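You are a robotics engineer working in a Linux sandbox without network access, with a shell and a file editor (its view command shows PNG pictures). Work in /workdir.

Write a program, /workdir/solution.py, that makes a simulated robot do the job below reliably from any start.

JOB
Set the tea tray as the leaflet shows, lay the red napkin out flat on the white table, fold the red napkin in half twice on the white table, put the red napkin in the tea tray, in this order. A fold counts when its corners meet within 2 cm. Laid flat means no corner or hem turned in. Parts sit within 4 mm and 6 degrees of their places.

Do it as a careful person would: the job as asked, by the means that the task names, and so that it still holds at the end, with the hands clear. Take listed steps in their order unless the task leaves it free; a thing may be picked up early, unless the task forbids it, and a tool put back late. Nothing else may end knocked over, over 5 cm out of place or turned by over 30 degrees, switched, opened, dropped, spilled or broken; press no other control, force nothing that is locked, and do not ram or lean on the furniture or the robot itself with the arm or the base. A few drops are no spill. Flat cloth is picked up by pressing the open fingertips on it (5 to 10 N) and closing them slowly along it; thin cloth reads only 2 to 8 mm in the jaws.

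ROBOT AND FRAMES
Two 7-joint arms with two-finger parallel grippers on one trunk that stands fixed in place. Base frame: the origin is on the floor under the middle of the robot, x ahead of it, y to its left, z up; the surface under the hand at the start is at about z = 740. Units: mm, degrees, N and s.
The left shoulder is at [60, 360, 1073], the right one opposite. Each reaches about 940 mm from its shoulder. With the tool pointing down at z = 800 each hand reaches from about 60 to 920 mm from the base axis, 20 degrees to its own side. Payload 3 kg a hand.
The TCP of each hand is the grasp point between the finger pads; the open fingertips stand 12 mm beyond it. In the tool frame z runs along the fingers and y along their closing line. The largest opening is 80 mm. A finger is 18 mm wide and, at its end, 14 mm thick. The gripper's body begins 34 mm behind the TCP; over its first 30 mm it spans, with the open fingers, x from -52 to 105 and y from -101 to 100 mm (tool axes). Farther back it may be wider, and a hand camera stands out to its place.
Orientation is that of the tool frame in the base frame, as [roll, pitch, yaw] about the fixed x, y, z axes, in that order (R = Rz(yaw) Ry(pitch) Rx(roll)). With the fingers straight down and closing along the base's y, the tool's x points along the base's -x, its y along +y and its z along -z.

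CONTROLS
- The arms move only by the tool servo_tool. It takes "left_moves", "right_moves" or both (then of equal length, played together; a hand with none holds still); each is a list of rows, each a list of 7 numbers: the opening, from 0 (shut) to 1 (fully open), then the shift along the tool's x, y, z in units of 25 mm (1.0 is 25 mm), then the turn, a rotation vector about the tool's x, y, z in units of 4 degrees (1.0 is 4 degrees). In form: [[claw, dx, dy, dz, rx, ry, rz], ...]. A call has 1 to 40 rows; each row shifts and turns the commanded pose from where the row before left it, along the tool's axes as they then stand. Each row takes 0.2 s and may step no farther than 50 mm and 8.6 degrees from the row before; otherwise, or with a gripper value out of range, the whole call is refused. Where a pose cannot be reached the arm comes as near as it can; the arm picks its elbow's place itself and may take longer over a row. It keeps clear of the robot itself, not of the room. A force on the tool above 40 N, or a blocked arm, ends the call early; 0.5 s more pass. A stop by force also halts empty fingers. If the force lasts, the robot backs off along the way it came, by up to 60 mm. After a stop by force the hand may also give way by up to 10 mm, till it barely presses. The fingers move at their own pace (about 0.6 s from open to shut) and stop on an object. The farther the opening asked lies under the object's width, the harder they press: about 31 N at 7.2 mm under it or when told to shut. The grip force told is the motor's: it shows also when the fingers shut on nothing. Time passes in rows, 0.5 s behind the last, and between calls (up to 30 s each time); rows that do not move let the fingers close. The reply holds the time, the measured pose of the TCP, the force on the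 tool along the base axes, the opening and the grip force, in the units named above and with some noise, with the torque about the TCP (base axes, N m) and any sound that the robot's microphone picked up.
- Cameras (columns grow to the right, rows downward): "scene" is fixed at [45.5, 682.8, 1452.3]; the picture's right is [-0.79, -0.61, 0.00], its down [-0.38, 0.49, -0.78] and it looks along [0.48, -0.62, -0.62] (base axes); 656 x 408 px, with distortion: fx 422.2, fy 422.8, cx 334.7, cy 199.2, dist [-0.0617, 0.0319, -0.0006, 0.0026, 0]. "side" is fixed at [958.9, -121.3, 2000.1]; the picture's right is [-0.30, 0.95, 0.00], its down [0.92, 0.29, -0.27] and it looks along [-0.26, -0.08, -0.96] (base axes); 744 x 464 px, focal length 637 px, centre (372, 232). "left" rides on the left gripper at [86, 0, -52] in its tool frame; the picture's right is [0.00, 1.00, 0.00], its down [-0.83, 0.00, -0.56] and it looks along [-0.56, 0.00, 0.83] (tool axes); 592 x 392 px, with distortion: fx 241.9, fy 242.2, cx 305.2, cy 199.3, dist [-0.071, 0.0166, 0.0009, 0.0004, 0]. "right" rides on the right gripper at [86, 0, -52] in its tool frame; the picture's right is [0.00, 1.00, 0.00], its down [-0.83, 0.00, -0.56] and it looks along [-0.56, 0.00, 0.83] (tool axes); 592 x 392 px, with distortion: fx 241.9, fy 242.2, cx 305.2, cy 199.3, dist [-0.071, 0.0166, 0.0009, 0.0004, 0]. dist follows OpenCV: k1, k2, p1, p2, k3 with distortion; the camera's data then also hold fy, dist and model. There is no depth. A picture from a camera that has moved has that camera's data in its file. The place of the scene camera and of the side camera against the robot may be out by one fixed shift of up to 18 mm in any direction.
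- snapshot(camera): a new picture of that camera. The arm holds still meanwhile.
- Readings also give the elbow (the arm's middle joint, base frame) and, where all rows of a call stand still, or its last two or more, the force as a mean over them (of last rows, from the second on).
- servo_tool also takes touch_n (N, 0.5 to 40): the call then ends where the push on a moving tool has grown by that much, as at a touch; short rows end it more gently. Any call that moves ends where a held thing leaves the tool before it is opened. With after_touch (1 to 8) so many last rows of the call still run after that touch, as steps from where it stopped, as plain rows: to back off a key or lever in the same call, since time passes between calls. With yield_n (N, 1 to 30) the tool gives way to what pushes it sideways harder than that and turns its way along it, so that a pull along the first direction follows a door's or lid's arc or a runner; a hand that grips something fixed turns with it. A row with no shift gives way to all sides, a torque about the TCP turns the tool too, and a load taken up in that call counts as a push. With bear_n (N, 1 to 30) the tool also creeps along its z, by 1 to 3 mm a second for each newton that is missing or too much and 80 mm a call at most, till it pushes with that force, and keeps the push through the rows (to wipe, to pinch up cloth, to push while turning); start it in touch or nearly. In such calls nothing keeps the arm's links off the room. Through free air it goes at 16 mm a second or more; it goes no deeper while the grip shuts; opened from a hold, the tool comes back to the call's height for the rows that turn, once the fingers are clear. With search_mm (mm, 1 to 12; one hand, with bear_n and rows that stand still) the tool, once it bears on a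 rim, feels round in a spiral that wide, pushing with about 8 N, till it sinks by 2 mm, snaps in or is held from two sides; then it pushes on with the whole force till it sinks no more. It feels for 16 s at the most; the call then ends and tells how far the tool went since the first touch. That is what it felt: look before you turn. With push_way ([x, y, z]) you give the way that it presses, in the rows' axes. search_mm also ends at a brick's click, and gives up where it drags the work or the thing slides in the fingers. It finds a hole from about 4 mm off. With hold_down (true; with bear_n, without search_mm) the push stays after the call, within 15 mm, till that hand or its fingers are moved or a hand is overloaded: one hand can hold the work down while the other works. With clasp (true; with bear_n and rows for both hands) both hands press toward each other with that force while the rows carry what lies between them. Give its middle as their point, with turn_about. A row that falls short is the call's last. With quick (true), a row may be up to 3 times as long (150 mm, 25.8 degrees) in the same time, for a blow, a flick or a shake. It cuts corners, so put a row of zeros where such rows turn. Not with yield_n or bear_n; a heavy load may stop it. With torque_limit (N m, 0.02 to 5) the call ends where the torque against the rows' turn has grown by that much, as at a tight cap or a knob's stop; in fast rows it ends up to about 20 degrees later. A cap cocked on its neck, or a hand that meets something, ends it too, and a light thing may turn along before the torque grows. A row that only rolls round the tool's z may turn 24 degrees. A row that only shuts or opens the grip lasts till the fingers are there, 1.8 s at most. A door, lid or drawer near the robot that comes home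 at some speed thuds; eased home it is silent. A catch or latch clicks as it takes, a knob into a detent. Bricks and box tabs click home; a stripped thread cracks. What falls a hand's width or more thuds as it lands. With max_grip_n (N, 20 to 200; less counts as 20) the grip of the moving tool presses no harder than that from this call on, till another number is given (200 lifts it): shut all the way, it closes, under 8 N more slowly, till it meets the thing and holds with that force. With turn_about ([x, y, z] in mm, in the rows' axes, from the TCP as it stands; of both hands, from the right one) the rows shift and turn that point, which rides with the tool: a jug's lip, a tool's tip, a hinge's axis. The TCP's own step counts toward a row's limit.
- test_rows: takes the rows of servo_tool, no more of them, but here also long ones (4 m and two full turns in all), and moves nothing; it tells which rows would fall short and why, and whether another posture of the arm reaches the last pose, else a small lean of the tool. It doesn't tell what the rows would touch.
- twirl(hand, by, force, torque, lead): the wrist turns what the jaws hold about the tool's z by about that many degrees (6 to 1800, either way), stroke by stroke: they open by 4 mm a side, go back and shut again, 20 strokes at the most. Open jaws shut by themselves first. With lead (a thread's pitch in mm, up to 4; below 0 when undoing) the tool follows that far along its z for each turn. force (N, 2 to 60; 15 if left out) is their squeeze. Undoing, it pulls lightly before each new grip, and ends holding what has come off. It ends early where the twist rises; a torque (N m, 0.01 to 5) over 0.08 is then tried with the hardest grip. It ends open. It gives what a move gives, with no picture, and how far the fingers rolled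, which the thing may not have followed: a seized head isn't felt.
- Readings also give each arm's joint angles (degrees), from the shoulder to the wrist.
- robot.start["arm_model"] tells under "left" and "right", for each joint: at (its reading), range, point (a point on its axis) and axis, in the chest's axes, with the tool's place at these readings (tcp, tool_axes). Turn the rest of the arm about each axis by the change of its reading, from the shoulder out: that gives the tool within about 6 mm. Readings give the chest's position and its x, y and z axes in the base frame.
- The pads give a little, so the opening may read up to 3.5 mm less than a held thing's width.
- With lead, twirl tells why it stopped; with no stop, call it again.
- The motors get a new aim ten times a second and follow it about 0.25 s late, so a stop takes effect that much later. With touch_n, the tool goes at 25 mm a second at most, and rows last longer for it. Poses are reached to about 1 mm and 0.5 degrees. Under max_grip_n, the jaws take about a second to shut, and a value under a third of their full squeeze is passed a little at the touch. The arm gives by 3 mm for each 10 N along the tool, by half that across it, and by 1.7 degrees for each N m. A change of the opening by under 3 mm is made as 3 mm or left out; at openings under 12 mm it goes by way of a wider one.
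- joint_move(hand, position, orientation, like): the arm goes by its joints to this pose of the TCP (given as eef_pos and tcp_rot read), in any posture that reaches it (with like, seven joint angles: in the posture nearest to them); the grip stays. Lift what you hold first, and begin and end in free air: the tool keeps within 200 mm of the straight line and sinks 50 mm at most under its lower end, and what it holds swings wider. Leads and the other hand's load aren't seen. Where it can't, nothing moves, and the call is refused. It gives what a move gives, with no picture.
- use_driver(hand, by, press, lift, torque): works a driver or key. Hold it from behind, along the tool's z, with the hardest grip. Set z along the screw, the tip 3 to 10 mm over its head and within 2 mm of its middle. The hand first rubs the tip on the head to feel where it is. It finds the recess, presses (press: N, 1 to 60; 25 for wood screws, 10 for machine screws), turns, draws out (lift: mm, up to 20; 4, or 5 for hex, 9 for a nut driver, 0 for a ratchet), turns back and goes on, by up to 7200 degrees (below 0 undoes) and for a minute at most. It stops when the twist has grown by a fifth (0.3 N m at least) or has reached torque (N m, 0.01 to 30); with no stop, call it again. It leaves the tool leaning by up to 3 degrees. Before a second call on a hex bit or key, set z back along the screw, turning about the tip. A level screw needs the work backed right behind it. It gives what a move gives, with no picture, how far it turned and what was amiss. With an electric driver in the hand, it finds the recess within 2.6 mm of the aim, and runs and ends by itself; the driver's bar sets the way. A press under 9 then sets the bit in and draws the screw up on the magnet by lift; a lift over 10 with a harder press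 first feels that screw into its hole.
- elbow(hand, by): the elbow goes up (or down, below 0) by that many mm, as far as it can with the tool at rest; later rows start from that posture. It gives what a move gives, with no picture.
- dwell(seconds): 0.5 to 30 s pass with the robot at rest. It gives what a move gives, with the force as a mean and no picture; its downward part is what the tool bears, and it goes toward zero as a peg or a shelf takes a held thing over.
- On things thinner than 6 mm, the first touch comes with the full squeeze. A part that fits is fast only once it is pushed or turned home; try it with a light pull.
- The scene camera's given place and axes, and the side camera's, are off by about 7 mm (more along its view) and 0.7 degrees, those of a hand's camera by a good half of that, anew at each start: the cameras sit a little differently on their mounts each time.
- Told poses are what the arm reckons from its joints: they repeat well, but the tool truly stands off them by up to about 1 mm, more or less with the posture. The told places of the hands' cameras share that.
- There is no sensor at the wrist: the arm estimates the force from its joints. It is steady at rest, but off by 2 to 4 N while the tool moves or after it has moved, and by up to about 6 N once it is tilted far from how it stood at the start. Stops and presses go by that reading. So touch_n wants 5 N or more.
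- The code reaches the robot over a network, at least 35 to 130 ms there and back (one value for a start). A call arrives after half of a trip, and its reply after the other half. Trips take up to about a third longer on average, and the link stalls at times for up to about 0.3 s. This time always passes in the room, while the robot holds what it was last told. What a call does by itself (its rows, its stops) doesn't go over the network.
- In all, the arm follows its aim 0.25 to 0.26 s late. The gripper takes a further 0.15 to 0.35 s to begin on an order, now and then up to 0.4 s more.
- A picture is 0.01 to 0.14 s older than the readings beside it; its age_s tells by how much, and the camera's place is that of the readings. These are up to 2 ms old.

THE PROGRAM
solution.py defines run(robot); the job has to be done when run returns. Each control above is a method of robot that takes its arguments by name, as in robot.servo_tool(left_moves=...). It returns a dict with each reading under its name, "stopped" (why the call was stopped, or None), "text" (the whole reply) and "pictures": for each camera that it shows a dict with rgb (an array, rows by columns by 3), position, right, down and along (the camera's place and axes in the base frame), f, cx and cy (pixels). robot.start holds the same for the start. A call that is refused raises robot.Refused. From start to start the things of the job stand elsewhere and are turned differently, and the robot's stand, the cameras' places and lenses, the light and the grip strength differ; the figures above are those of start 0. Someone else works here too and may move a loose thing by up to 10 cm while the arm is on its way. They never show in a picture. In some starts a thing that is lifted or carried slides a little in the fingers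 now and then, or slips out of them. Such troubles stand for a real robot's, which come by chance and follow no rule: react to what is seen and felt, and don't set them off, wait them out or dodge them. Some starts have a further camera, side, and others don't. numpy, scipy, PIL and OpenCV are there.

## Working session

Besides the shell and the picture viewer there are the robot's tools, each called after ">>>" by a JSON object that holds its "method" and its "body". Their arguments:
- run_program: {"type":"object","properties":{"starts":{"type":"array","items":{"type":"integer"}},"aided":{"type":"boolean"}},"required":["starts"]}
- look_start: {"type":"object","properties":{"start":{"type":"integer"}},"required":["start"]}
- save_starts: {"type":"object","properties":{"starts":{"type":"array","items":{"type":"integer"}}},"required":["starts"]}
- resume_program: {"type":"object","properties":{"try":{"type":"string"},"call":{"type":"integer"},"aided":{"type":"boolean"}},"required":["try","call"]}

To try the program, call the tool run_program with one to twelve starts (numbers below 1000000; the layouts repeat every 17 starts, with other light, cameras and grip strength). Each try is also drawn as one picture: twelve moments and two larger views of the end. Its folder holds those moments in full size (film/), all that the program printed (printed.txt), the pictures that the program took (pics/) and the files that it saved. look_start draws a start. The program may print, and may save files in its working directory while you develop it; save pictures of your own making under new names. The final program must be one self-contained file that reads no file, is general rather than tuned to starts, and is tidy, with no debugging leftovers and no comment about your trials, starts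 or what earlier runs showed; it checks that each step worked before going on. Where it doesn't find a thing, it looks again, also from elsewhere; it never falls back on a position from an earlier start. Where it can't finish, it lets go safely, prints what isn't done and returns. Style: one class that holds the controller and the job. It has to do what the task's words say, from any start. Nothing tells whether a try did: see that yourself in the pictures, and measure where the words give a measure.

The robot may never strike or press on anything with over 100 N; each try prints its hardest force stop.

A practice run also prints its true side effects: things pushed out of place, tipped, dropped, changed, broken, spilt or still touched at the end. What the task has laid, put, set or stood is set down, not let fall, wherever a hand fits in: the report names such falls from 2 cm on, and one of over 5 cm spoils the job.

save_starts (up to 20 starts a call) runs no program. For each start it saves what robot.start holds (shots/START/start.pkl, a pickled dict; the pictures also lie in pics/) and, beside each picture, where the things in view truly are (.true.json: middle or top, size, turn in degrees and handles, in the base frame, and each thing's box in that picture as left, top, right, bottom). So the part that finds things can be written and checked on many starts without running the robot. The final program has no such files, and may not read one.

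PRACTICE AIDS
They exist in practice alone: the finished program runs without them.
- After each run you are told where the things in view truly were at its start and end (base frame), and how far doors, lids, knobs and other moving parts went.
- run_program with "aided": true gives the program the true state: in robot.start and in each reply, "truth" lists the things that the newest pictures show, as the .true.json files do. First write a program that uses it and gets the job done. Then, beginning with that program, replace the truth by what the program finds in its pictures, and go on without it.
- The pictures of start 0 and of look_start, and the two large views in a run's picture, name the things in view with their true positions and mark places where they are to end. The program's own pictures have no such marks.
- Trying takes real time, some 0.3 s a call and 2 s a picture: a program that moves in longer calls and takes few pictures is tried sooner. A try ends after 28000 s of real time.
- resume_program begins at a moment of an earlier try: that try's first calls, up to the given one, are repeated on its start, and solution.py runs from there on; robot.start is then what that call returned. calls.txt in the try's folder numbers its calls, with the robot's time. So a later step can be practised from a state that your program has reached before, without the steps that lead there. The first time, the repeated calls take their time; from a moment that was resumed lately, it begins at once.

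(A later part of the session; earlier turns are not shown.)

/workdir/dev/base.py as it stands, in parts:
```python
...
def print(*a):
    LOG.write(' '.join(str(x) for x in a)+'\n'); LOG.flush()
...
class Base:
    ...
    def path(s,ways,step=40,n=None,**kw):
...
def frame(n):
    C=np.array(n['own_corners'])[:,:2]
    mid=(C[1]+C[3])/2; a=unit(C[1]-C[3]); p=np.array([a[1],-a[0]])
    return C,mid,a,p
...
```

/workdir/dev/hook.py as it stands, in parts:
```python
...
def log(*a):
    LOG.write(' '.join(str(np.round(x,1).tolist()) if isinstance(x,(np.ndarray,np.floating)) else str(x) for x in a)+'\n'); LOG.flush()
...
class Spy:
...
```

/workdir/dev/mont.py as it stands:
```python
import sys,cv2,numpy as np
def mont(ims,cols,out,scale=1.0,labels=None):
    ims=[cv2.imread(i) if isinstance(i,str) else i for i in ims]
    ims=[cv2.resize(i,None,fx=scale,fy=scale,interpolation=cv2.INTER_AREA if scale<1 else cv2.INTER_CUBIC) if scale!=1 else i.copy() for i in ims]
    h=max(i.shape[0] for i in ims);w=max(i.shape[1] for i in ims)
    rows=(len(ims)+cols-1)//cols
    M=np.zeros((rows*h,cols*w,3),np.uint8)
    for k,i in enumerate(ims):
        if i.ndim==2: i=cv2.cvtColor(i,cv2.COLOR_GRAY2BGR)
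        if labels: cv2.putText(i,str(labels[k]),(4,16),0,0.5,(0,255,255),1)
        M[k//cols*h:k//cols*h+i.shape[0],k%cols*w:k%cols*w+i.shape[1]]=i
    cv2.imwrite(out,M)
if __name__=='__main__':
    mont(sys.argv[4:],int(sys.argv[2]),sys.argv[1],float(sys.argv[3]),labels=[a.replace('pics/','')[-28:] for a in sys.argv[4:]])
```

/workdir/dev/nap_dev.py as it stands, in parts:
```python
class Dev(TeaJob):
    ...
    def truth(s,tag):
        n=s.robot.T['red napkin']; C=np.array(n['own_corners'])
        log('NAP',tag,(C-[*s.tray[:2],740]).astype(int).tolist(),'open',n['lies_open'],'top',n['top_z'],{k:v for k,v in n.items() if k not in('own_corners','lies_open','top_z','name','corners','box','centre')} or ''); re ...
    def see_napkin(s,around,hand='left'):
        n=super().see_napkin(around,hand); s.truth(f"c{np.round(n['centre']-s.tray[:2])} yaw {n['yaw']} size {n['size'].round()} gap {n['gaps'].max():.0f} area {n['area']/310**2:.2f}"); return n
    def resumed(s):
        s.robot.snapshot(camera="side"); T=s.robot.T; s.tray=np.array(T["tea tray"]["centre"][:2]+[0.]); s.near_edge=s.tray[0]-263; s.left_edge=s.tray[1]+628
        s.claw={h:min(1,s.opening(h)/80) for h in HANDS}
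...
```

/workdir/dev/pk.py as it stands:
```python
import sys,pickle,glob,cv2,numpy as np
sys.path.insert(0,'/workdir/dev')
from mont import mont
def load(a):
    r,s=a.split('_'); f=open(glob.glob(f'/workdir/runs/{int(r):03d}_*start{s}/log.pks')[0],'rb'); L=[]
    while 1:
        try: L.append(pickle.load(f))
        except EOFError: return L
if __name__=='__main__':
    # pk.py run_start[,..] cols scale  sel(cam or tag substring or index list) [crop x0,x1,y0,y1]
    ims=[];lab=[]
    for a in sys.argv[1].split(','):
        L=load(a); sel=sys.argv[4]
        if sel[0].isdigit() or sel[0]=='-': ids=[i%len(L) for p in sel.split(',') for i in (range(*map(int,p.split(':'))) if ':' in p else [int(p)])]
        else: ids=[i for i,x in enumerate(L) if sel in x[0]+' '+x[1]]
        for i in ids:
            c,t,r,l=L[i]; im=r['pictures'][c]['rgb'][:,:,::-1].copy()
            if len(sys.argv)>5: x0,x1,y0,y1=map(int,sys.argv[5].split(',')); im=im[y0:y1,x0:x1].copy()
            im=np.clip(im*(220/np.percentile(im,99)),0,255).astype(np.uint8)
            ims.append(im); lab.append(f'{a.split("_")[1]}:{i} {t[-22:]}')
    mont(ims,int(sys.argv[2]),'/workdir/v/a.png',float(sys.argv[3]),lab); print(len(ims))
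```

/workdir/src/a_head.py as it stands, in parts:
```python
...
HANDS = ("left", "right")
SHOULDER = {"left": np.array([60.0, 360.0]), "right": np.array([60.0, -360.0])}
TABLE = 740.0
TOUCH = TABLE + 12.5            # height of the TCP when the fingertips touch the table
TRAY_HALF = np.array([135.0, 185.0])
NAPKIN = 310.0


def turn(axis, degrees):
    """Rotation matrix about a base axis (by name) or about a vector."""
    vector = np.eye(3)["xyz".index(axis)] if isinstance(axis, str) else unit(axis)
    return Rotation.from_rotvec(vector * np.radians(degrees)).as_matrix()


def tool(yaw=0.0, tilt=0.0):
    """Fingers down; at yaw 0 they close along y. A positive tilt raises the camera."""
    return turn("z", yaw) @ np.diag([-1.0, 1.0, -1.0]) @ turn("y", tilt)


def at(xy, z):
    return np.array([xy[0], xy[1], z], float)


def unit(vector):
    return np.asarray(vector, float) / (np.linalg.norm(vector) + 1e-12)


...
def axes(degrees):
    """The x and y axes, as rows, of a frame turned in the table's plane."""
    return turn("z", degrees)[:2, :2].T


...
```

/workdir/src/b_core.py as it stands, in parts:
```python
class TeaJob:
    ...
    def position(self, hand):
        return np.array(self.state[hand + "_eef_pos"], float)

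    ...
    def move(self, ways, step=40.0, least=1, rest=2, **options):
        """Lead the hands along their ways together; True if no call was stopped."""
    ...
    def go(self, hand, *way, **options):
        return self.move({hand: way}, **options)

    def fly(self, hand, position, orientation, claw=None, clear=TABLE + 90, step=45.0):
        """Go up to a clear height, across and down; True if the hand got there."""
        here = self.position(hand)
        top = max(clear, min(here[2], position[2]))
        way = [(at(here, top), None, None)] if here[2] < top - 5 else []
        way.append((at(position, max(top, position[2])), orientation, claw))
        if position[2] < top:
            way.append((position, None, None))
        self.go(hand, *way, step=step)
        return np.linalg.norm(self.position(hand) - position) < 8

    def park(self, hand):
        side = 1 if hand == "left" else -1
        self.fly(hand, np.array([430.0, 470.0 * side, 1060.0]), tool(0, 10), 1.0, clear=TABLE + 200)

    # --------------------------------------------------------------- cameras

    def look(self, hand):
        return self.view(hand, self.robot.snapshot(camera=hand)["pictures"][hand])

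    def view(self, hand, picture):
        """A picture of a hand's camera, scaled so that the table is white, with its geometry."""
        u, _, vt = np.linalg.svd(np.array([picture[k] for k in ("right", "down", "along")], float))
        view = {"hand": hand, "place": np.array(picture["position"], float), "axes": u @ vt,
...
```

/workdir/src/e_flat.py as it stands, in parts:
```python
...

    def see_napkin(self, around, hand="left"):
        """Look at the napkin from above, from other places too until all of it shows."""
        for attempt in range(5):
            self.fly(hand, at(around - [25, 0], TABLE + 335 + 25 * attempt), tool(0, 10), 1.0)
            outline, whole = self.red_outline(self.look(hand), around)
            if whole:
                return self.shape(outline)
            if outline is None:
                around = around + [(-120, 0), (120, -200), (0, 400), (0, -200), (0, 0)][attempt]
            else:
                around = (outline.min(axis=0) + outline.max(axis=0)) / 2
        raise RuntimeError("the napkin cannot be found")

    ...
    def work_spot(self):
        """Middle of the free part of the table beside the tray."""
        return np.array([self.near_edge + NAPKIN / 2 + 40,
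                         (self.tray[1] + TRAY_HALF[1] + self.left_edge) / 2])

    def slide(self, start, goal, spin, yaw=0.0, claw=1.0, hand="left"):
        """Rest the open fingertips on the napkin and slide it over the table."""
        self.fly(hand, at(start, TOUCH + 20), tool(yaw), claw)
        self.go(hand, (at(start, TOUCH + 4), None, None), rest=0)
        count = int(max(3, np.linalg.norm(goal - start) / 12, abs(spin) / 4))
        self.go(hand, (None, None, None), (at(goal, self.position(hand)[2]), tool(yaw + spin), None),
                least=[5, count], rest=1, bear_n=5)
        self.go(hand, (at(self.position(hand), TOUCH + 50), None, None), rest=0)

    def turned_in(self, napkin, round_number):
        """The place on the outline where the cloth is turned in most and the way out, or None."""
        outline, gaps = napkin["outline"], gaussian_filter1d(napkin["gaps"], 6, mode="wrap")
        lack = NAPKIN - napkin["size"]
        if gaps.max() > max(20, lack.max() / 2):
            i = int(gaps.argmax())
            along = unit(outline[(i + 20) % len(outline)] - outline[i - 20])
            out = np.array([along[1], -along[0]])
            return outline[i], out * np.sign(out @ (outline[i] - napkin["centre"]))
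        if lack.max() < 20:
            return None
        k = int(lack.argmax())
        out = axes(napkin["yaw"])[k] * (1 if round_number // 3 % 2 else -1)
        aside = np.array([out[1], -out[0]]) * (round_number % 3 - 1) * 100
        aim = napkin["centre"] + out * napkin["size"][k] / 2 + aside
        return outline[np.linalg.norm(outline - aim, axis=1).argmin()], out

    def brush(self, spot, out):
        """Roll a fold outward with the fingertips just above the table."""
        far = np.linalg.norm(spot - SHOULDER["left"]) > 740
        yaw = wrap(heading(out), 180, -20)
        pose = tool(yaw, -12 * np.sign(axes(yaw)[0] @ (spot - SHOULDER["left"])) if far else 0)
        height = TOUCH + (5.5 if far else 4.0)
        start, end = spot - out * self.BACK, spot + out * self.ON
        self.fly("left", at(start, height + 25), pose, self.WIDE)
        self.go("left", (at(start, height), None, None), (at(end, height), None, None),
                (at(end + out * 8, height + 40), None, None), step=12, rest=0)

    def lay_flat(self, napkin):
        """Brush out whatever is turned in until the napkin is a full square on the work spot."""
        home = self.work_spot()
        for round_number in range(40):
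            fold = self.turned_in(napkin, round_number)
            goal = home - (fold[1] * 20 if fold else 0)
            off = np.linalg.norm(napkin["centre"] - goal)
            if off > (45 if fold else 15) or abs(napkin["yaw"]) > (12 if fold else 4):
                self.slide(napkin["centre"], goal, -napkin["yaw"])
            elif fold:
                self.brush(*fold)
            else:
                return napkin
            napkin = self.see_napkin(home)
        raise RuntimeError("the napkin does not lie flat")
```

View /workdir/v/a.png

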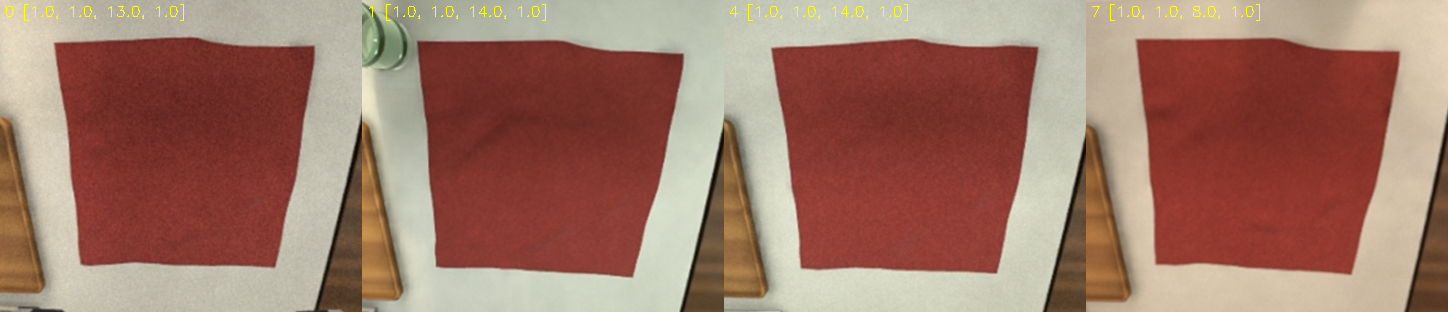

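```bash
cd /workdir; python3 - <<'E'
import json,glob,numpy as np
for s in range(17):
    T={}
    for f in glob.glob(f'shots/{s}/**/*.true.json',recursive=True):
        d=json.load(open(f))
        for x in (d if isinstance(d,list) else d.get('things',d.get('truth'))): T[x['name']+('_top' if 'top' in x else '')]=x
    t=np.array(T['tea tray']['centre'][:2]); l=T.get('leaflet'); n=T['red napkin']
    C=np.array(n['own_corners'])[:,:2]
    print(s,t,'leaf',l and (np.array(l['centre'][:2])-t,l['size'],[v for k,v in l.items() if 'turn' in k or 'yaw' in k]),'nap',np.array(n['centre'][:2])-t,'diag %.0f'%np.degrees(np.arctan2(*(C[1]-C[3])[::-1])),(C[[1,3]]-t).tolist())
E
```

```text
0 [ 725. -160.] leaf None nap [-31. 439.] diag 59 [[73.0, 620.0], [-142.0, 265.0]]
1 [ 725. -260.] leaf None nap [ 30. 421.] diag 56 [[144.0, 596.0], [-91.0, 253.0]]
2 [ 675. -310.] leaf None nap [  9. 443.] diag 39 [[168.0, 578.0], [-155.0, 318.0]]
3 [ 725. -260.] leaf None nap [-56. 455.] diag 43 [[94.0, 601.0], [-211.0, 319.0]]
4 [ 575. -310.] leaf None nap [ 13. 395.] diag 48 [[149.0, 553.0], [-128.0, 245.0]]
5 [ 675. -260.] leaf (array([273., -90.]), [420.0, 193.0, 265.0], [-90.0]) nap [-51. 452.] diag 57 [[58.0, 630.0], [-168.0, 281.0]]
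6 [ 625. -210.] leaf (array([266., -40.]), [420.0, 193.0, 265.0], [-87.0]) nap [-79. 424.] diag 52 [[46.0, 591.0], [-209.0, 263.0]]
7 [ 525. -110.] leaf (array([ 257., -122.]), [420.0, 193.0, 265.0], [-88.0]) nap [-82. 438.] diag 48 [[54.0, 596.0], [-224.0, 288.0]]
8 [ 625. -210.] leaf (array([267.,  22.]), [420.0, 193.0, 265.0], [-89.0]) nap [ 12. 381.] diag 47 [[152.0, 536.0], [-133.0, 235.0]]
9 [ 725. -310.] leaf None nap [-59. 457.] diag 56 [[55.0, 632.0], [-180.0, 289.0]]
10 [ 675. -210.] leaf None nap [-64. 436.] diag 44 [[82.0, 585.0], [-215.0, 295.0]]
11 [ 675. -160.] leaf (array([259., -14.]), [420.0, 193.0, 265.0], [-87.0]) nap [-53. 449.] diag 56 [[61.0, 624.0], [-172.0, 280.0]]
12 [ 625. -260.] leaf (array([249., 103.]), [420.0, 193.0, 265.0], [-90.0]) nap [ 26. 417.] diag 36 [[191.0, 545.0], [-144.0, 299.0]]
13 [ 725. -260.] leaf None nap [ -9. 429.] diag 33 [[163.0, 548.0], [-184.0, 319.0]]
14 [ 675. -160.] leaf (array([260., -24.]), [420.0, 193.0, 265.0], [-92.0]) nap [ -1. 422.] diag 36 [[166.0, 549.0], [-171.0, 306.0]]
15 [ 625. -210.] leaf (array([270.,  30.]), [420.0, 193.0, 265.0], [-88.0]) nap [-20. 457.] diag 36 [[147.0, 583.0], [-190.0, 341.0]]
16 [ 625. -210.] leaf None nap [-12. 420.] diag 48 [[125.0, 578.0], [-154.0, 271.0]]
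```

```bash
cd /workdir; python3 - <<'E'
s=open('src/b_core.py').read()
old=s[s.index('    def fly('):s.index('    # --------------------------------------------------------------- cameras')]
new='''    def reached(self, hand, position, orientation):
        off = Rotation.from_matrix(self.orientation(hand).T @ orientation).magnitude()
        return np.linalg.norm(self.position(hand) - position) < 6 and np.degrees(off) < 4

    def swing(self, hand, position, orientation):
        """Go by the joints to a high pose, in the posture nearest to the one at the start."""
        try:
            self.state = self.robot.joint_move(
                hand=hand, position=position.tolist(), like=self.robot.start[hand + "_joint angles"],
                orientation=Rotation.from_matrix(orientation).as_euler("xyz", degrees=True).tolist())
        except self.robot.Refused:
            pass

    def fly(self, hand, position, orientation, claw=None, clear=TABLE + 90, step=45.0):
        """Go up to a clear height, across and down; True if the hand got there."""
        for attempt in range(2):
            here = self.position(hand)
            top = max(clear, min(here[2], position[2]))
            way = [(at(here, top), None, None)] if here[2] < top - 5 else []
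            way.append((at(position, max(top, position[2])), orientation, claw))
            if position[2] < top:
                way.append((position, None, None))
            if not self.go(hand, *way, step=step) or self.reached(hand, position, orientation):
                break
            if attempt == 0:
                self.go(hand, (at(self.position(hand), TABLE + 230), None, None))
                self.swing(hand, at(position, max(position[2], TABLE + 230)), orientation)
        return self.reached(hand, position, orientation)

    def park(self, hand):
        """Lift a hand and take it aside, with its elbow up."""
        place = np.array([450.0, SHOULDER[hand][1] * 1.25, TABLE + 330])
        if self.reached(hand, place, tool()):
            return
        self.go(hand, (at(self.position(hand), max(self.position(hand)[2], TABLE + 230)), None, None),
                (None, None, 1.0), rest=0)
        self.swing(hand, place, tool())
        if not self.reached(hand, place, tool()):
            self.fly(hand, place, tool())

'''
open('src/b_core.py','w').write(s.replace(old,new))
s=open('src/e_flat.py').read()
s=s.replace("start, end = spot - out * self.BACK, spot + out * self.ON","start, end = spot - out * 45, spot + out * 20").replace("pose, self.WIDE)","pose, 0.4)")
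open('src/e_flat.py','w').write(s)
E
cat > src/f_fold.py <<'E'

    def press_corners(self, napkin):
        """Pat down the corners within reach, so that none stands up."""
        for corner in napkin["corners"]:
            spot = corner + unit(napkin["centre"] - corner) * 8
            if np.linalg.norm(spot - SHOULDER["left"]) < 770:
                if self.fly("left", at(spot, TOUCH + 30), tool(), 0.0):
                    self.go("left", (at(spot, TOUCH), None, None), (at(spot, TOUCH + 30), None, None),
                            step=10, rest=0)

    # --------------------------------------------------------------- folding

    def first_fold(self, napkin):
        """Pinch the middles of two opposite hems, lift, and lay the two halves down together."""
        along, across = axes(napkin["yaw"])
        near_right, near_left, far_left, far_right = napkin["corners"]
        grips = {"left": (near_left + far_left) / 2 - across * 20,
                 "right": (near_right + far_right) / 2 + across * 20}
        poses = {"left": tool(napkin["yaw"] - 90), "right": tool(napkin["yaw"] + 90)}

        def both(*points, claw=None, **options):
            return self.move({hand: [(at(grips[hand] + along * shift, TOUCH + height), poses[hand], claw)
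                                     for shift, height in points] for hand in HANDS}, **options)

        for hand in HANDS:
            self.fly(hand, at(grips[hand], TOUCH + 35), poses[hand], 0.5)
        both((0, 7.5), rest=0)
        self.move({hand: [(None, None, None), (None, None, 0.0)] for hand in HANDS},
                  least=[7, 6], rest=3, bear_n=7)
        both((0, 5), (0, 5), (0, 35), least=[1, 2, 4], rest=0)
        hang, ahead = NAPKIN / 2 - 15, max(0.0, 520 - napkin["centre"][0])
        if both((0, 60), (35, hang + 25), (35 + ahead, hang + 25), step=20):
            both((ahead + 20, hang), (ahead - 25, 0.72 * hang), (ahead - 0.8 * hang, 25),
                 (ahead - hang, 8), step=15)
        self.move({hand: [(None, None, 0.4), (None, None, None),
                          (self.position(hand) + [0, 0, 70], None, None)] for hand in HANDS},
                  least=[1, 2, 4], rest=0)

    def pad_pose(self, tip, way, lean, yaw, width=0.0):
        """Pose with the rear fingertip at tip and the hand leaning toward the level direction way."""
        leaning = turn(np.cross([0, 0, 1], at(way, 0)), lean)
        return tip + leaning @ at(way * width / 2, TOUCH - TABLE), leaning @ tool(yaw), width / 80

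    def hang_over_edge(self, napkin, hand, y):
        """Give the napkin a quarter turn and slide it till its near end is past the table's edge."""
        depth = napkin["size"][1]
        spot = np.array([self.near_edge + depth / 2 + 10, max(y, napkin["centre"][1])])
        self.slide(hand, napkin["centre"], spot, 90 - napkin["yaw"])
        for attempt in range(4):
            napkin = self.see_napkin(hand, spot)
            goal = np.array([self.near_edge - OVERHANG + napkin["size"][0] / 2, y])
            if np.all(np.abs(napkin["centre"] - goal) < [5, 15]) and abs(napkin["yaw"]) < 2.5:
                return napkin
            self.slide(hand, napkin["centre"], goal, -napkin["yaw"])
            spot = goal
        raise RuntimeError("the napkin does not slide to the table's edge")

    def end_of(self, napkin, sign):
        """Middle of the napkin's far (sign 1) or near (sign -1) end."""
        along, across = frame = axes(napkin["yaw"])
        local = (napkin["outline"] - napkin["centre"]) @ frame.T * [sign, 1]
        hem = local[(local[:, 0] > 0) & (np.abs(local[:, 1]) < 30), 0]
        sides = local[np.abs(local[:, 0] - np.median(hem) + 25) < 15, 1]
        return napkin["centre"] + along * sign * np.median(hem) + across * (sides.min() + sides.max()) / 2

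    def scoop(self, hand, end):
        """Raise the overhanging end with one pad and shut on its faces; gives the fingertips' place."""
        ahead, yaw, lean, wide = np.array([1.0, 0.0]), 90 if hand == "right" else -90, -20, 76.0
        overhang, depth = self.near_edge - end[0], turn("y", lean) @ [0, 0, 15]
        arc = [np.array([self.near_edge - overhang * np.cos(angle) + min(4, 2 + 4 * angle), end[1],
                         TABLE + 1 + overhang * np.sin(angle)]) - depth
               for angle in np.radians(np.linspace(0, 55, 7))]

        def pose(tip, width=wide):
            return self.pad_pose(tip, ahead, lean, yaw, width)

        if not self.fly(hand, *pose(arc[0] + [-20, 0, 45]), clear=TABLE + 130):
            raise RuntimeError("the table's edge is out of reach")
        self.go(hand, pose(arc[0] + [-20, 0, -1]), pose(arc[0] + [-9, 0, -1]), step=12, rest=0)
        self.go(hand, *map(pose, arc), step=6, rest=1)
        widths, rise = np.linspace(wide, 0, 11), np.array([6.0, 0, 8])
        self.go(hand, *[pose(arc[-1] + rise * i / 12, widths[max(0, i - 2)])[:2] + (widths[min(i, 10)] / 80,)
                        for i in range(1, 13)], step=6)
        return arc[-1] + rise

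    def let_down(self, hand, tip, way, yaw):
        """Open the front finger away from the held hem, so that it sinks flat, and rise."""
        self.go(hand, (None, None, 0.2), (None, None, None),
                self.pad_pose(tip + [0, 0, 10], way, 12, yaw, 56),
                self.pad_pose(tip + [0, 0, 70], way, 0, yaw, 56), least=[1, 3, 4, 3], rest=0)

    def second_fold(self, hand, strip):
        """Take the strip's near end at the table's edge and carry it over onto the far end."""
        ahead, yaw = np.array([1.0, 0.0]), 90 if hand == "right" else -90
        start = self.scoop(hand, self.end_of(strip, -1))
        goal = at(self.end_of(strip, 1) - axes(strip["yaw"])[0] * 27, TABLE + 14)
        arch = [self.pad_pose(start + (goal - start) * (1 - np.cos(np.pi * t)) / 2
                              + [0, 0, 85 * np.sin(np.pi * t)], ahead, 32 * t - 20, yaw)
                for t in np.linspace(0, 1, 15)[1:]]
        self.go(hand, *arch, step=20)
        self.let_down(hand, goal, ahead, yaw)

    def carry_to_tray(self, square):
        """Take all four layers at the table's edge and lay the napkin down on the tray's free part."""
        way, hang = np.array([0.0, 1.0]), NAPKIN / 2 - 20
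        start = self.scoop("right", self.end_of(square, -1))
        goal = at(self.tray[:2] + [0, 48 + NAPKIN / 4 - 22], TRAY_FLOOR + 14)
        self.go("right", self.pad_pose(start + [30, 0, 70], np.array([1.0, 0.0]), -10, 90),
                self.pad_pose(at(start + [60, 0, 0], TABLE + hang + 45), way, 0, 90),
                self.pad_pose(goal + [0, -hang - 25, hang + 25], way, 0, 0), step=15)
        self.go("right", *[self.pad_pose(goal + [0, -back * hang, up * hang], way, lean, 0)
                           for back, up, lean in ((1.1, 0.9, 0), (0.8, 0.65, 4), (0.2, 0.13, 10), (0, 0, 12))],
                step=12)
        self.let_down("right", goal, way, 0)
E
python3 - <<'E'
import re
s=open('/workdir/src/a_head.py').read()
s=s.replace("NAPKIN = 310.0\n","TRAY_FLOOR = TABLE + 7\nNAPKIN = 310.0\nOVERHANG = 30.0\n")
open('/workdir/src/a_head.py','w').write(s)
s=open('/workdir/src/e_flat.py').read()
s=s.replace('def see_napkin(self, around, hand="left"):','def see_napkin(self, hand, around):')
old=s[s.index('    def slide('):s.index('    def turned_in')]
new='''    def slide(self, hand, start, goal, spin):
        """Rest the open fingertips on the napkin and slide it over the table."""
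        self.fly(hand, at(start, TOUCH + 25), tool(-spin / 2), 0.8)
        self.go(hand, (at(start, TOUCH + 4), None, None), rest=0)
        count = int(max(3, np.linalg.norm(goal - start) / 12, abs(spin) / 4))
        self.go(hand, (None, None, None), (at(goal, self.position(hand)[2]), tool(spin / 2), None),
                least=[5, count], rest=1, bear_n=5)
        self.go(hand, (at(self.position(hand), TOUCH + 50), None, None), rest=0)

'''
s=s.replace(old,new).replace('self.slide(napkin["centre"]','self.slide("left", napkin["centre"]').replace('self.see_napkin(home)','self.see_napkin("left", home)')
open('/workdir/src/e_flat.py','w').write(s)
s=open('/workdir/dev/nap_dev.py').read()
s=s.replace("def see_napkin(s,around,hand='left'):\n        n=super().see_napkin(around,hand)","def see_napkin(s,hand,around):\n        n=super().see_napkin(hand,around)")
s=s.replace("""s.truth(f"c{np.round(n['centre']-s.tray[:2])} yaw {n['yaw']} size {n['size'].round()} gap {n['gaps'].max():.0f} area {n['area']/310**2:.2f}"); return n""",
"""s.short(n); return n
    def short(s,n):
        t=s.robot.T['red napkin']; C=np.array(t['own_corners'])
        log('N',f"c{np.round(n['centre']-s.tray[:2])} yaw {n['yaw']} size {n['size'].round()} gap {n['gaps'].max():.0f} area {n['area']/310**2:.2f} |",' '.join('(%d,%d,%d)'%tuple(c) for c in C-[*C[1,:2],740]),'top',t['top_z'],'max %.0f'%np.linalg.norm(C[:,None]-C,axis=2).max())""")
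open('/workdir/dev/nap_dev.py','w').write(s)
E
cat > dev/e19.py <<'E'
def run(robot):
    s=Dev(Spy(robot)); s.resumed(); s.park('right')
    n=s.see_napkin('left',s.work_spot()); s.press_corners(n); n=s.see_napkin('left',s.work_spot())
    s.first_fold(n); s.park('right'); n=s.see_napkin('left',s.work_spot()); log('FOLD1',s.robot.n)
    y=s.tray[1]+285; hand='right' if np.linalg.norm([s.near_edge+285,y]-SHOULDER['right'])<760 else 'left'
    if hand=='left': y=max(y,110)
    else: s.park('left')
    n=s.hang_over_edge(n,hand,y); log('EDGE',hand,s.robot.n)
    s.second_fold(hand,n); n=s.see_napkin(hand,n['centre']+[70,0]); log('FOLD2',s.robot.n)
    n=s.hang_over_edge(n,hand,y); s.park('left'); log('EDGE',s.robot.n)
    s.carry_to_tray(n); n=s.see_napkin('right',s.tray[:2]+[-20,48]); s.park('right')
E
cat > mk.sh <<'E'
#!/bin/bash
cd /workdir; rm -f dev/cnt/*; cat src/[a-f]_*.py dev/hook.py dev/nap_dev.py dev/$1.py > solution.py
E
chmod +x mk.sh; ./mk.sh e19; python3 -c "import ast;ast.parse(open('solution.py').read())"
```

```text
(no output)
```

>>> {"method": "resume_program", "body": {"try": "022_start0", "call": 59, "aided": true}}

```text
start 0: the program crashed; ended at 127 s after 1 calls; force stops 0; side effects: none; picture: runs/029_start0/film.png
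truly, at the start (base frame, mm): tea glass middle [531.0, 30.0, 784.0], turned -82.0 degrees; tea infuser middle [610.0, -426.0, 776.0], turned -148.0 degrees; sugar pot middle [525.0, -297.0, 768.0], turned -134.0 degrees; sugar pot lid middle [522.0, -53.0, 756.0], turned 75.0 degrees; milk jug middle [496.0, -150.0, 774.0], turned 91.0 degrees; red napkin middle [694.0, 279.0, 744.0], its own corners [[735.0, 251.0, 741.0], [798.0, 460.0, 741.0], [662.0, 246.0, 741.0], [583.0, 105.0, 741.0]], 70% lying open; white table top [775.0, -67.0, 740.0], turned 90.0 degrees; tea tray top [725.0, -112.0, 747.0], turned -90.0 degrees; tea tray middle [725.0, -160.0, 750.0], turned -90.0 degrees
truly, at the end (base frame, mm): tea glass middle [813.0, -288.0, 791.0], turned -82.0 degrees; tea infuser middle [610.0, -426.0, 776.0], turned -148.0 degrees; sugar pot middle [525.0, -297.0, 768.0], turned -134.0 degrees; sugar pot lid middle [639.0, -289.0, 763.0], turned 75.0 degrees; milk jug middle [496.0, -150.0, 774.0], turned 91.0 degrees; red napkin middle [659.0, 246.0, 741.0], its own corners [[815.0, 87.0, 741.0], [815.0, 396.0, 741.0], [507.0, 397.0, 753.0], [505.0, 92.0, 741.0]], 98% lying open; white table top [775.0, -67.0, 740.0], turned 90.0 degrees; tea tray top [725.0, -112.0, 747.0], turned -90.0 degrees
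truly, parts that move: pizza box lid flap turns from 90 (shut) to 0 (open) degrees: 0 at the start, 0 to 0 on the way, 0 at the end; pizza box right lid wing turns from 90 (shut) to 0 (open) degrees: 0 at the start, 0 to 0 on the way, 0 at the end; pizza box lid turns from 90 (shut) to 0 (open) degrees: 0 at the start, 0 to 0 on the way, 0 at the end; pizza box left lid wing turns from 90 (shut) to 0 (open) degrees: 0 at the start, 0 to 0 on the way, 0 at the end
Traceback (most recent call last):
  File "solution.py", line 484, in run
    s=Dev(Spy(robot)); s.resumed(); s.park('right')
                       ~~~~~~~~~^^
  File "solution.py", line 462, in resumed
    s.robot.snapshot(camera="side"); T=s.robot.T; s.tray=np.array(T["tea tray"]["centre"][:2]+[0.]); s.near_edge=s.tray[0]-263; s.left_edge=s.tray[1]+628
                                                                  ~^^^^^^^^^^^^
KeyError: 'tea tray'
```

>>> {"method": "resume_program", "body": {"try": "022_start7", "call": 53, "aided": true}}

```text
start 7: the program crashed; ended at 118 s after 1 calls; force stops 0; side effects: none; picture: runs/030_start7/film.png
truly, at the start (base frame, mm): tea glass middle [322.0, 116.0, 784.0], turned -125.0 degrees; tea infuser middle [422.0, -413.0, 776.0], turned 170.0 degrees; sugar pot middle [341.0, -216.0, 768.0], turned 89.0 degrees; sugar pot lid middle [290.0, 19.0, 756.0], turned -133.0 degrees; milk jug middle [325.0, -80.0, 774.0], turned 97.0 degrees; red napkin middle [443.0, 328.0, 744.0], its own corners [[479.0, 292.0, 741.0], [579.0, 486.0, 741.0], [406.0, 302.0, 741.0], [301.0, 178.0, 741.0]], 70% lying open; white table top [575.0, -17.0, 740.0], turned 90.0 degrees; tea tray top [525.0, -62.0, 747.0], turned -90.0 degrees;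 leaflet middle [782.0, -232.0, 873.0], turned -88.0 degrees; tea tray middle [525.0, -110.0, 750.0], turned -90.0 degrees
truly, at the end (base frame, mm): tea glass middle [611.0, -239.0, 791.0], turned -125.0 degrees; tea infuser middle [422.0, -413.0, 776.0], turned 170.0 degrees; sugar pot middle [341.0, -216.0, 768.0], turned 89.0 degrees; sugar pot lid middle [438.0, -238.0, 763.0], turned -133.0 degrees; milk jug middle [325.0, -80.0, 774.0], turned 97.0 degrees; red napkin middle [454.0, 288.0, 741.0], its own corners [[601.0, 121.0, 741.0], [620.0, 427.0, 741.0], [308.0, 451.0, 748.0], [294.0, 141.0, 741.0]], 97% lying open; white table top [575.0, -17.0, 740.0], turned 90.0 degrees; tea tray top [525.0, -62.0, 747.0], turned -90.0 degrees
truly, parts that move: pizza box lid flap turns from 90 (shut) to 0 (open) degrees: 0 at the start, 0 to 0 on the way, 0 at the end; pizza box lid turns from 90 (shut) to 0 (open) degrees: 0 at the start, 0 to 0 on the way, 0 at the end; pizza box right lid wing turns from 90 (shut) to 0 (open) degrees: 0 at the start, 0 to 0 on the way, 0 at the end; pizza box left lid wing turns from 90 (shut) to 0 (open) degrees: 0 at the start, 0 to 0 on the way, 0 at the end
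Traceback (most recent call last):
  File "solution.py", line 484, in run
    s=Dev(Spy(robot)); s.resumed(); s.park('right')
                       ~~~~~~~~~^^
  File "solution.py", line 462, in resumed
    s.robot.snapshot(camera="side"); T=s.robot.T; s.tray=np.array(T["tea tray"]["centre"][:2]+[0.]); s.near_edge=s.tray[0]-263; s.left_edge=s.tray[1]+628
                                                                  ~^^^^^^^^^^^^
KeyError: 'tea tray'
```

```bash
cd /workdir; for r in runs/029* runs/030*; do echo == $r; grep -E "^[A-Z]|STOP|TEXT|joint_move" $r/log.txt | cut -c1-200; tail -3 $r/printed.txt; done
```

```text
== runs/029_start0
    s.robot.snapshot(camera="side"); T=s.robot.T; s.tray=np.array(T["tea tray"]["centre"][:2]+[0.]); s.near_edge=s.tray[0]-263; s.left_edge=s.tray[1]+628
                                                                  ~^^^^^^^^^^^^
KeyError: 'tea tray'
== runs/030_start7
    s.robot.snapshot(camera="side"); T=s.robot.T; s.tray=np.array(T["tea tray"]["centre"][:2]+[0.]); s.near_edge=s.tray[0]-263; s.left_edge=s.tray[1]+628
                                                                  ~^^^^^^^^^^^^
KeyError: 'tea tray'
```

```bash
cd /workdir; python3 - <<'E'
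s=open('dev/nap_dev.py').read()
s=s.replace('s.tray=np.array(T["tea tray"]["centre"][:2]+[0.]); s.near_edge=s.tray[0]-263; s.left_edge=s.tray[1]+628\n        s.claw','s.tray=np.array(T["white table_top"]["top"][:2]+[0.])-[50,93,0]; s.near_edge=s.tray[0]-263; s.left_edge=s.tray[1]+628\n        s.claw')
open('dev/nap_dev.py','w').write(s)
s=open('src/b_core.py').read()
s=s.replace('like=self.robot.start[hand + "_joint angles"]','like=ELBOW_UP').replace("in the posture nearest to the one at the start","with the elbow up")
open('src/b_core.py','w').write(s)
s=open('src/a_head.py').read()
s=s.replace("TABLE = 740.0\n","ELBOW_UP = [0.0, 0.0, 0.0, 120.0, 0.0, 60.0, 0.0]\nTABLE = 740.0\n")
open('src/a_head.py','w').write(s)
import json,glob
d=json.load(open(glob.glob('shots/0/**/*side.true.json',recursive=True)[0])); print([x for x in (d if isinstance(d,list) else list(d.values())[0]) if 'table' in x['name']])
E
./mk.sh e19
```

```text
Traceback (most recent call last):
  File "<stdin>", line 11, in <module>
TypeError: 'float' object is not iterable
```

```bash
cd /workdir; python3 - <<'E'
import pickle,sys
sys.path.insert(0,'dev')
from pk import load
L=load('26_12')
print([x for x in L[0][2]['truth'] if 'table' in x['name'] or 'tray' in x['name']])
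E
```

```text
[{'name': 'white table', 'top': [675.0, -167.0, 740.0], 'size': [1070.0, 626.0], 'yaw': 90.0}, {'name': 'tea tray', 'top': [625.0, -212.0, 747.0], 'size': [256.0, 254.0], 'yaw': -90.0}, {'name': 'tea tray', 'centre': [625.0, -260.0, 750.0], 'size': [370.0, 270.0, 20.0], 'yaw': -90.0, 'tilt': 0, 'foot_top_z': [740.0, 760.0]}]
```

>>> {"method": "resume_program", "body": {"try": "022_start0", "call": 59, "aided": true}}

```text
start 0: the program ran to its end; ended at 294 s after 71 calls; force stops 0; side effects: none; picture: runs/031_start0/film.png
truly, at the start (base frame, mm): tea glass middle [531.0, 30.0, 784.0], turned -82.0 degrees; tea infuser middle [610.0, -426.0, 776.0], turned -148.0 degrees; sugar pot middle [525.0, -297.0, 768.0], turned -134.0 degrees; sugar pot lid middle [522.0, -53.0, 756.0], turned 75.0 degrees; milk jug middle [496.0, -150.0, 774.0], turned 91.0 degrees; red napkin middle [694.0, 279.0, 744.0], its own corners [[735.0, 251.0, 741.0], [798.0, 460.0, 741.0], [662.0, 246.0, 741.0], [583.0, 105.0, 741.0]], 70% lying open; white table top [775.0, -67.0, 740.0], turned 90.0 degrees; tea tray top [725.0, -112.0, 747.0], turned -90.0 degrees; tea tray middle [725.0, -160.0, 750.0], turned -90.0 degrees
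truly, at the end (base frame, mm): tea glass middle [813.0, -288.0, 791.0], turned -82.0 degrees; tea infuser middle [610.0, -426.0, 776.0], turned -148.0 degrees; sugar pot middle [525.0, -297.0, 768.0], turned -134.0 degrees; sugar pot lid middle [639.0, -289.0, 763.0], turned 75.0 degrees; milk jug middle [496.0, -150.0, 774.0], turned 91.0 degrees; red napkin middle [722.0, -104.0, 750.0], its own corners [[803.0, -24.0, 749.0], [791.0, -29.0, 750.0], [785.0, -31.0, 753.0], [799.0, -30.0, 748.0]], 27% lying open; white table top [775.0, -67.0, 740.0], turned 90.0 degrees; tea tray top [725.0, -112.0, 747.0], turned -90.0 degrees; pizza box lid flap middle [658.0, 590.0, 741.0], turned to 0.0 degrees (shut 90.0, open 0.0); pizza box right lid wing middle [540.0, 709.0, 741.0], turned to 0.0 degrees (shut 90.0, open 0.0)
truly, parts that move: pizza box lid flap turns from 90 (shut) to 0 (open) degrees: 0 at the start, 0 to 0 on the way, 0 at the end; pizza box right lid wing turns from 90 (shut) to 0 (open) degrees: 0 at the start, 0 to 0 on the way, 0 at the end; pizza box lid turns from 90 (shut) to 0 (open) degrees: 0 at the start, 0 to 0 on the way, 0 at the end; pizza box left lid wing turns from 90 (shut) to 0 (open) degrees: 0 at the start, 0 to 0 on the way, 0 at the end
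```

>>> {"method": "resume_program", "body": {"try": "022_start7", "call": 53, "aided": true}}

```text
start 7: the program crashed; ended at 213 s after 58 calls; force stops 0; side effects: none; picture: runs/032_start7/film.png
truly, at the start (base frame, mm): tea glass middle [322.0, 116.0, 784.0], turned -125.0 degrees; tea infuser middle [422.0, -413.0, 776.0], turned 170.0 degrees; sugar pot middle [341.0, -216.0, 768.0], turned 89.0 degrees; sugar pot lid middle [290.0, 19.0, 756.0], turned -133.0 degrees; milk jug middle [325.0, -80.0, 774.0], turned 97.0 degrees; red napkin middle [443.0, 328.0, 744.0], its own corners [[479.0, 292.0, 741.0], [579.0, 486.0, 741.0], [406.0, 302.0, 741.0], [301.0, 178.0, 741.0]], 70% lying open; white table top [575.0, -17.0, 740.0], turned 90.0 degrees; tea tray top [525.0, -62.0, 747.0], turned -90.0 degrees; leaflet middle [782.0, -232.0, 873.0], turned -88.0 degrees; tea tray middle [525.0, -110.0, 750.0], turned -90.0 degrees
truly, at the end (base frame, mm): tea glass middle [611.0, -239.0, 791.0], turned -125.0 degrees; tea infuser middle [422.0, -413.0, 776.0], turned 170.0 degrees; sugar pot middle [341.0, -216.0, 768.0], turned 89.0 degrees; sugar pot lid middle [438.0, -238.0, 763.0], turned -133.0 degrees; milk jug middle [325.0, -80.0, 774.0], turned 97.0 degrees; red napkin middle [432.0, 279.0, 743.0], its own corners [[604.0, 338.0, 742.0], [294.0, 362.0, 742.0], [279.0, 360.0, 741.0], [591.0, 318.0, 741.0]], 49% lying open; white table top [575.0, -17.0, 740.0], turned 90.0 degrees; tea tray top [525.0, -62.0, 747.0], turned -90.0 degrees; pizza box lid flap middle [458.0, 640.0, 741.0], turned to 0.0 degrees (shut 90.0, open 0.0)
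truly, parts that move: pizza box lid flap turns from 90 (shut) to 0 (open) degrees: 0 at the start, 0 to 0 on the way, 0 at the end; pizza box right lid wing turns from 90 (shut) to 0 (open) degrees: 0 at the start, 0 to 0 on the way, 0 at the end; pizza box lid turns from 90 (shut) to 0 (open) degrees: 0 at the start, 0 to 0 on the way, 0 at the end; pizza box left lid wing turns from 90 (shut) to 0 (open) degrees: 0 at the start, 0 to 0 on the way, 0 at the end; pizza box right back ear turns from 90 (shut) to 0 (open) degrees: 0 at the start, 0 to 0 on the way, 0 at the end
Traceback (most recent call last):
  File "solution.py", line 491, in run
    n=s.hang_over_edge(n,hand,y); log('EDGE',hand,s.robot.n)
  File "solution.py", line 357, in hang_over_edge
    napkin = self.see_napkin(hand, spot)
  File "solution.py", line 458, in see_napkin
    n=super().see_napkin(hand,around); s.short(n); return n
  File "solution.py", line 246, in see_napkin
    raise RuntimeError("the napkin cannot be found")
RuntimeError: the napkin cannot be found
```

```bash
cd /workdir; for r in runs/031* runs/032*; do echo == $r; grep -E "^[A-Z]|STOP|TEXT|joint_move" $r/log.txt | cut -c1-200; tail -3 $r/printed.txt; done
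```

```text
== runs/031_start0
  #3 [129] joint_move swing/park right [449.5, -450.1, 1069.6] [179.9, 0.0, 179.9] J [-13.6, -25.7, 0.5, 145.2, 0.3, 60.6, -13.2] 
N c[-70. 408.] yaw 0.0 size [308. 312.] gap 9 area 0.95 | (0,-309,1) (0,0,1) (-308,1,13) (-310,-304,1) top 753.0 max 437
N c[-70. 408.] yaw 0.0 size [308. 312.] gap 9 area 0.95 | (0,-309,1) (0,0,1) (-309,4,5) (-310,-304,1) top 745.0 max 440
  #23 [180] joint_move swing/park right [450.0, -450.4, 1069.8] [180.0, 0.1, 179.7] J [-13.4, -25.8, 0.3, 145.2, 0.2, 60.5, -13.0] 
N c[-145.  408.] yaw -1.5 size [157. 317.] gap 8 area 0.49 | (-4,-310,2) (0,0,2) (-5,6,1) (-13,-306,1) top 756.0 max 316
FOLD1 25
N c[-93. 411.] yaw -2.0 size [320. 157.] gap 9 area 0.49 | (309,-10,2) (0,0,2) (-6,-4,1) (305,-18,1) top 756.0 max 315
N c[-132.  287.] yaw 1.0 size [323. 158.] gap 10 area 0.49 | (306,4,2) (0,0,2) (-6,-5,0) (303,-4,1) top 756.0 max 312
EDGE left 37
N c[-54. 287.] yaw 0.5 size [160. 159.] gap 7 area 0.25 | (13,4,1) (0,0,3) (-4,-2,6) (10,-5,1) top 759.0 max 19
FOLD2 45
N c[-171.  291.] yaw 0.0 size [160. 158.] gap 6 area 0.25 | (-3,13,1) (0,0,3) (2,-5,6) (5,10,1) top 761.0 max 19
N c[-212.  286.] yaw 0.0 size [164. 160.] gap 8 area 0.25 | (-4,14,1) (0,0,3) (2,-5,6) (5,10,1) top 761.0 max 21
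  #59 [258] joint_move swing/park left [450.1, 450.3, 1070.0] [-179.7, -0.1, 179.8] J [-13.3, -25.6, 0.1, 145.0, 0.4, 60.8, -13.6] 
EDGE 59
N c[ 8. 54.] yaw 0.0 size [164. 165.] gap 8 area 0.27 | (12,5,9) (0,0,10) (-6,-2,13) (8,-1,8) top 769.0 max 20
  #71 [294] joint_move swing/park right [449.5, -450.1, 1069.9] [-179.9, 0.1, 179.9] J [-13.3, -25.9, 0.3, 145.2, 0.0, 60.5, -12.9] 
== runs/032_start7
  #3 [120] joint_move swing/park right [450.0, -450.2, 1070.0] [-179.8, 0.0, 179.9] J [-13.5, -25.7, 0.5, 145.1, 0.0, 60.6, -12.9] 
N c[-67. 401.] yaw -3.5 size [313. 315.] gap 10 area 0.97 | (-19,-306,1) (0,0,1) (-312,24,8) (-326,-286,1) top 748.0 max 441
N c[-67. 400.] yaw -3.5 size [313. 315.] gap 10 area 0.97 | (-19,-307,1) (0,0,1) (-312,24,3) (-326,-287,1) top 745.0 max 442
  #25 [176] joint_move swing/park right [450.9, -448.9, 1069.8] [180.0, -0.2, 180.0] J [-13.1, -25.5, 0.3, 144.9, 0.1, 60.8, -12.8] 
N c[-82. 397.] yaw -1.5 size [151. 326.] gap 15 area 0.46 | (-12,-314,2) (0,0,2) (-2,15,1) (-33,-301,1) top 770.0 max 329
FOLD1 27
  #29 [184] joint_move swing/park left [449.8, 450.0, 1070.2] [-179.9, 0.1, -180.0] J [-13.2, -25.8, 0.2, 145.2, 0.2, 60.6, -13.1] 
     TEXT ['right hand out of reach, approached as far as the arm can: row 5 (row 5: the arm would meet the other arm; short by 15.0 mm and 3.0 degrees)']
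     TEXT ['right hand out of reach, approached as far as the arm can: row 1 (row 1: the arm would meet the other arm; short by 22.0 mm and 4.0 degrees)']
     TEXT ['right hand out of reach, approached as far as the arm can: row 1 (row 1: the arm would meet the other arm; short by 38.0 mm and 5.0 degrees)']
     TEXT ['right hand out of reach, approached as far as the arm can: row 1 (row 1: the arm would meet the other arm; short by 26.0 mm and 3.0 degrees)']
     TEXT ['right hand out of reach, approached as far as the arm can: row 1 (row 1: the arm would meet the other arm; short by 34.0 mm and 3.0 degrees)']
     TEXT ['right hand out of reach, approached as far as the arm can: row 1 (row 1: the arm would meet the other arm; short by 17.0 mm and 2.0 degrees)']
     TEXT ['right hand out of reach, approached as far as the arm can: row 1 (row 1: the arm would meet the other arm; short by 39.0 mm and 3.0 degrees)']
     TEXT ['right hand out of reach, approached as far as the arm can: row 1 (row 1: the arm would meet the other arm; short by 11.0 mm and 1.0 degrees)']
     TEXT ['right hand out of reach, approached as far as the arm can: row 1 (row 1: the arm would meet the other arm; short by 36.0 mm and 2.0 degrees)']
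     TEXT ['right hand out of reach, approached as far as the arm can: row 1 (row 1: the arm would meet the other arm; short by 13.0 mm and 1.0 degrees)']
  File "solution.py", line 246, in see_napkin
    raise RuntimeError("the napkin cannot be found")
RuntimeError: the napkin cannot be found
```

```bash
cd /workdir; grep -E "first_fold" runs/032_start7/log.txt | cut -c1-170; echo; grep -E "first_fold" runs/031_start0/log.txt | cut -c1-170 | tail -12; python3 dev/pk.py 32_7 2 1.6 "2,3" 130,480,10,270
```

```text
  #16 [148] first_fold left n=15 [466.8, 418.1, 786.9] [180.0, 0.3, 86.7] F [-3.0, -1.2, 0.5] open 39.8 
  #17 [152] first_fold right n=18 [450.5, 155.4, 788.4] [180.0, 0.1, -93.4] F [-0.7, 0.4, 1.0] open 39.6 
  #18 [153] both/first_fold left n=1 [466.9, 419.4, 759.9] [-179.9, -0.2, 86.1] F [-2.6, 0.1, 0.5] open 39.8 
  #18 [153] both/first_fold right n=1 [452.9, 154.3, 759.9] [180.0, 0.1, -93.5] F [-1.0, -0.7, 0.9] open 39.6 
  #19 [158] first_fold left n=16 [467.2, 418.9, 753.7] [179.8, -0.1, 86.4] F [-2.2, -2.7, 5.5] open 1.9 
  #19 [158] first_fold right n=16 [453.7, 155.6, 753.8] [-180.0, 0.2, -93.6] F [-1.5, -1.4, 7.5] open 2.2 
  #20 [160] both/first_fold left n=7 [466.7, 419.5, 784.2] [-179.7, 0.3, 86.4] F [-1.8, -4.2, -0.7] open 1.9 
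  #20 [160] both/first_fold right n=7 [451.3, 153.4, 784.0] [179.9, 0.1, -93.6] F [-1.0, 1.3, -1.3] open 2.2 
  #21 [163] both/first_fold left n=14 [564.3, 412.9, 918.0] [-180.0, -0.2, 86.5] F [-3.2, -1.6, 0.5] open 1.9 
  #21 [163] both/first_fold right n=14 [548.8, 149.1, 917.9] [-179.8, -0.2, -93.6] F [0.8, -0.3, 0.0] open 2.2 
  #22 [169] both/first_fold left n=19 [390.3, 423.6, 759.8] [-180.0, -0.2, 86.5] F [-2.8, -3.9, 1.0] open 1.9 
  #22 [169] both/first_fold right n=19 [374.5, 158.3, 761.2] [180.0, 0.3, -93.1] F [0.9, 1.2, 0.7] open 2.2 
  #23 [171] first_fold left n=7 [389.8, 424.3, 829.7] [-180.0, -0.2, 86.5] F [-0.2, -2.0, -1.2] open 31.9 
  #23 [171] first_fold right n=7 [375.0, 159.1, 830.9] [180.0, 0.3, -93.1] F [0.8, -0.7, -0.3] open 32.2 

  #16 [157] both/first_fold left n=1 [658.7, 376.8, 761.0] [-179.7, 0.0, 90.0] F [-1.4, -0.5, -0.4] open 39.9 
  #16 [157] both/first_fold right n=1 [656.4, 115.9, 760.3] [-180.0, -0.1, -90.0] F [0.1, 0.4, -1.2] open 39.6 
  #17 [163] first_fold left n=16 [659.3, 377.1, 753.6] [-180.0, 0.3, 90.1] F [0.6, -2.1, 6.6] open 2.0 
  #17 [163] first_fold right n=16 [657.3, 116.8, 753.0] [-179.7, 0.1, -89.8] F [0.9, 0.1, 7.2] open 2.0 
  #18 [165] both/first_fold left n=7 [657.6, 377.3, 783.9] [-179.7, -0.1, 90.1] F [-0.3, -1.2, 0.1] open 2.0 
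  #18 [165] both/first_fold right n=7 [655.3, 114.8, 782.4] [179.8, -0.2, -89.9] F [1.3, 1.1, -0.9] open 2.0 
  #19 [168] both/first_fold left n=11 [693.3, 377.0, 917.5] [-179.9, -0.1, 89.6] F [-0.2, -1.3, 1.4] open 2.0 
  #19 [168] both/first_fold right n=11 [690.8, 115.2, 917.7] [179.9, -0.1, -90.3] F [0.7, 1.2, -1.1] open 2.0 
  #20 [172] both/first_fold left n=19 [518.9, 376.6, 760.1] [179.8, 0.3, 90.1] F [3.3, 0.6, 0.4] open 2.0 
  #20 [172] both/first_fold right n=19 [516.6, 116.0, 760.3] [179.8, 0.2, -89.8] F [0.6, 0.6, -0.6] open 2.0 
  #21 [175] first_fold left n=7 [519.3, 376.5, 829.4] [179.8, 0.3, 90.1] F [0.8, -0.1, -0.1] open 31.9 
  #21 [175] first_fold right n=7 [516.9, 116.2, 829.4] [179.8, 0.2, -89.9] F [-0.3, 0.4, -0.2] open 32.1 
2
```

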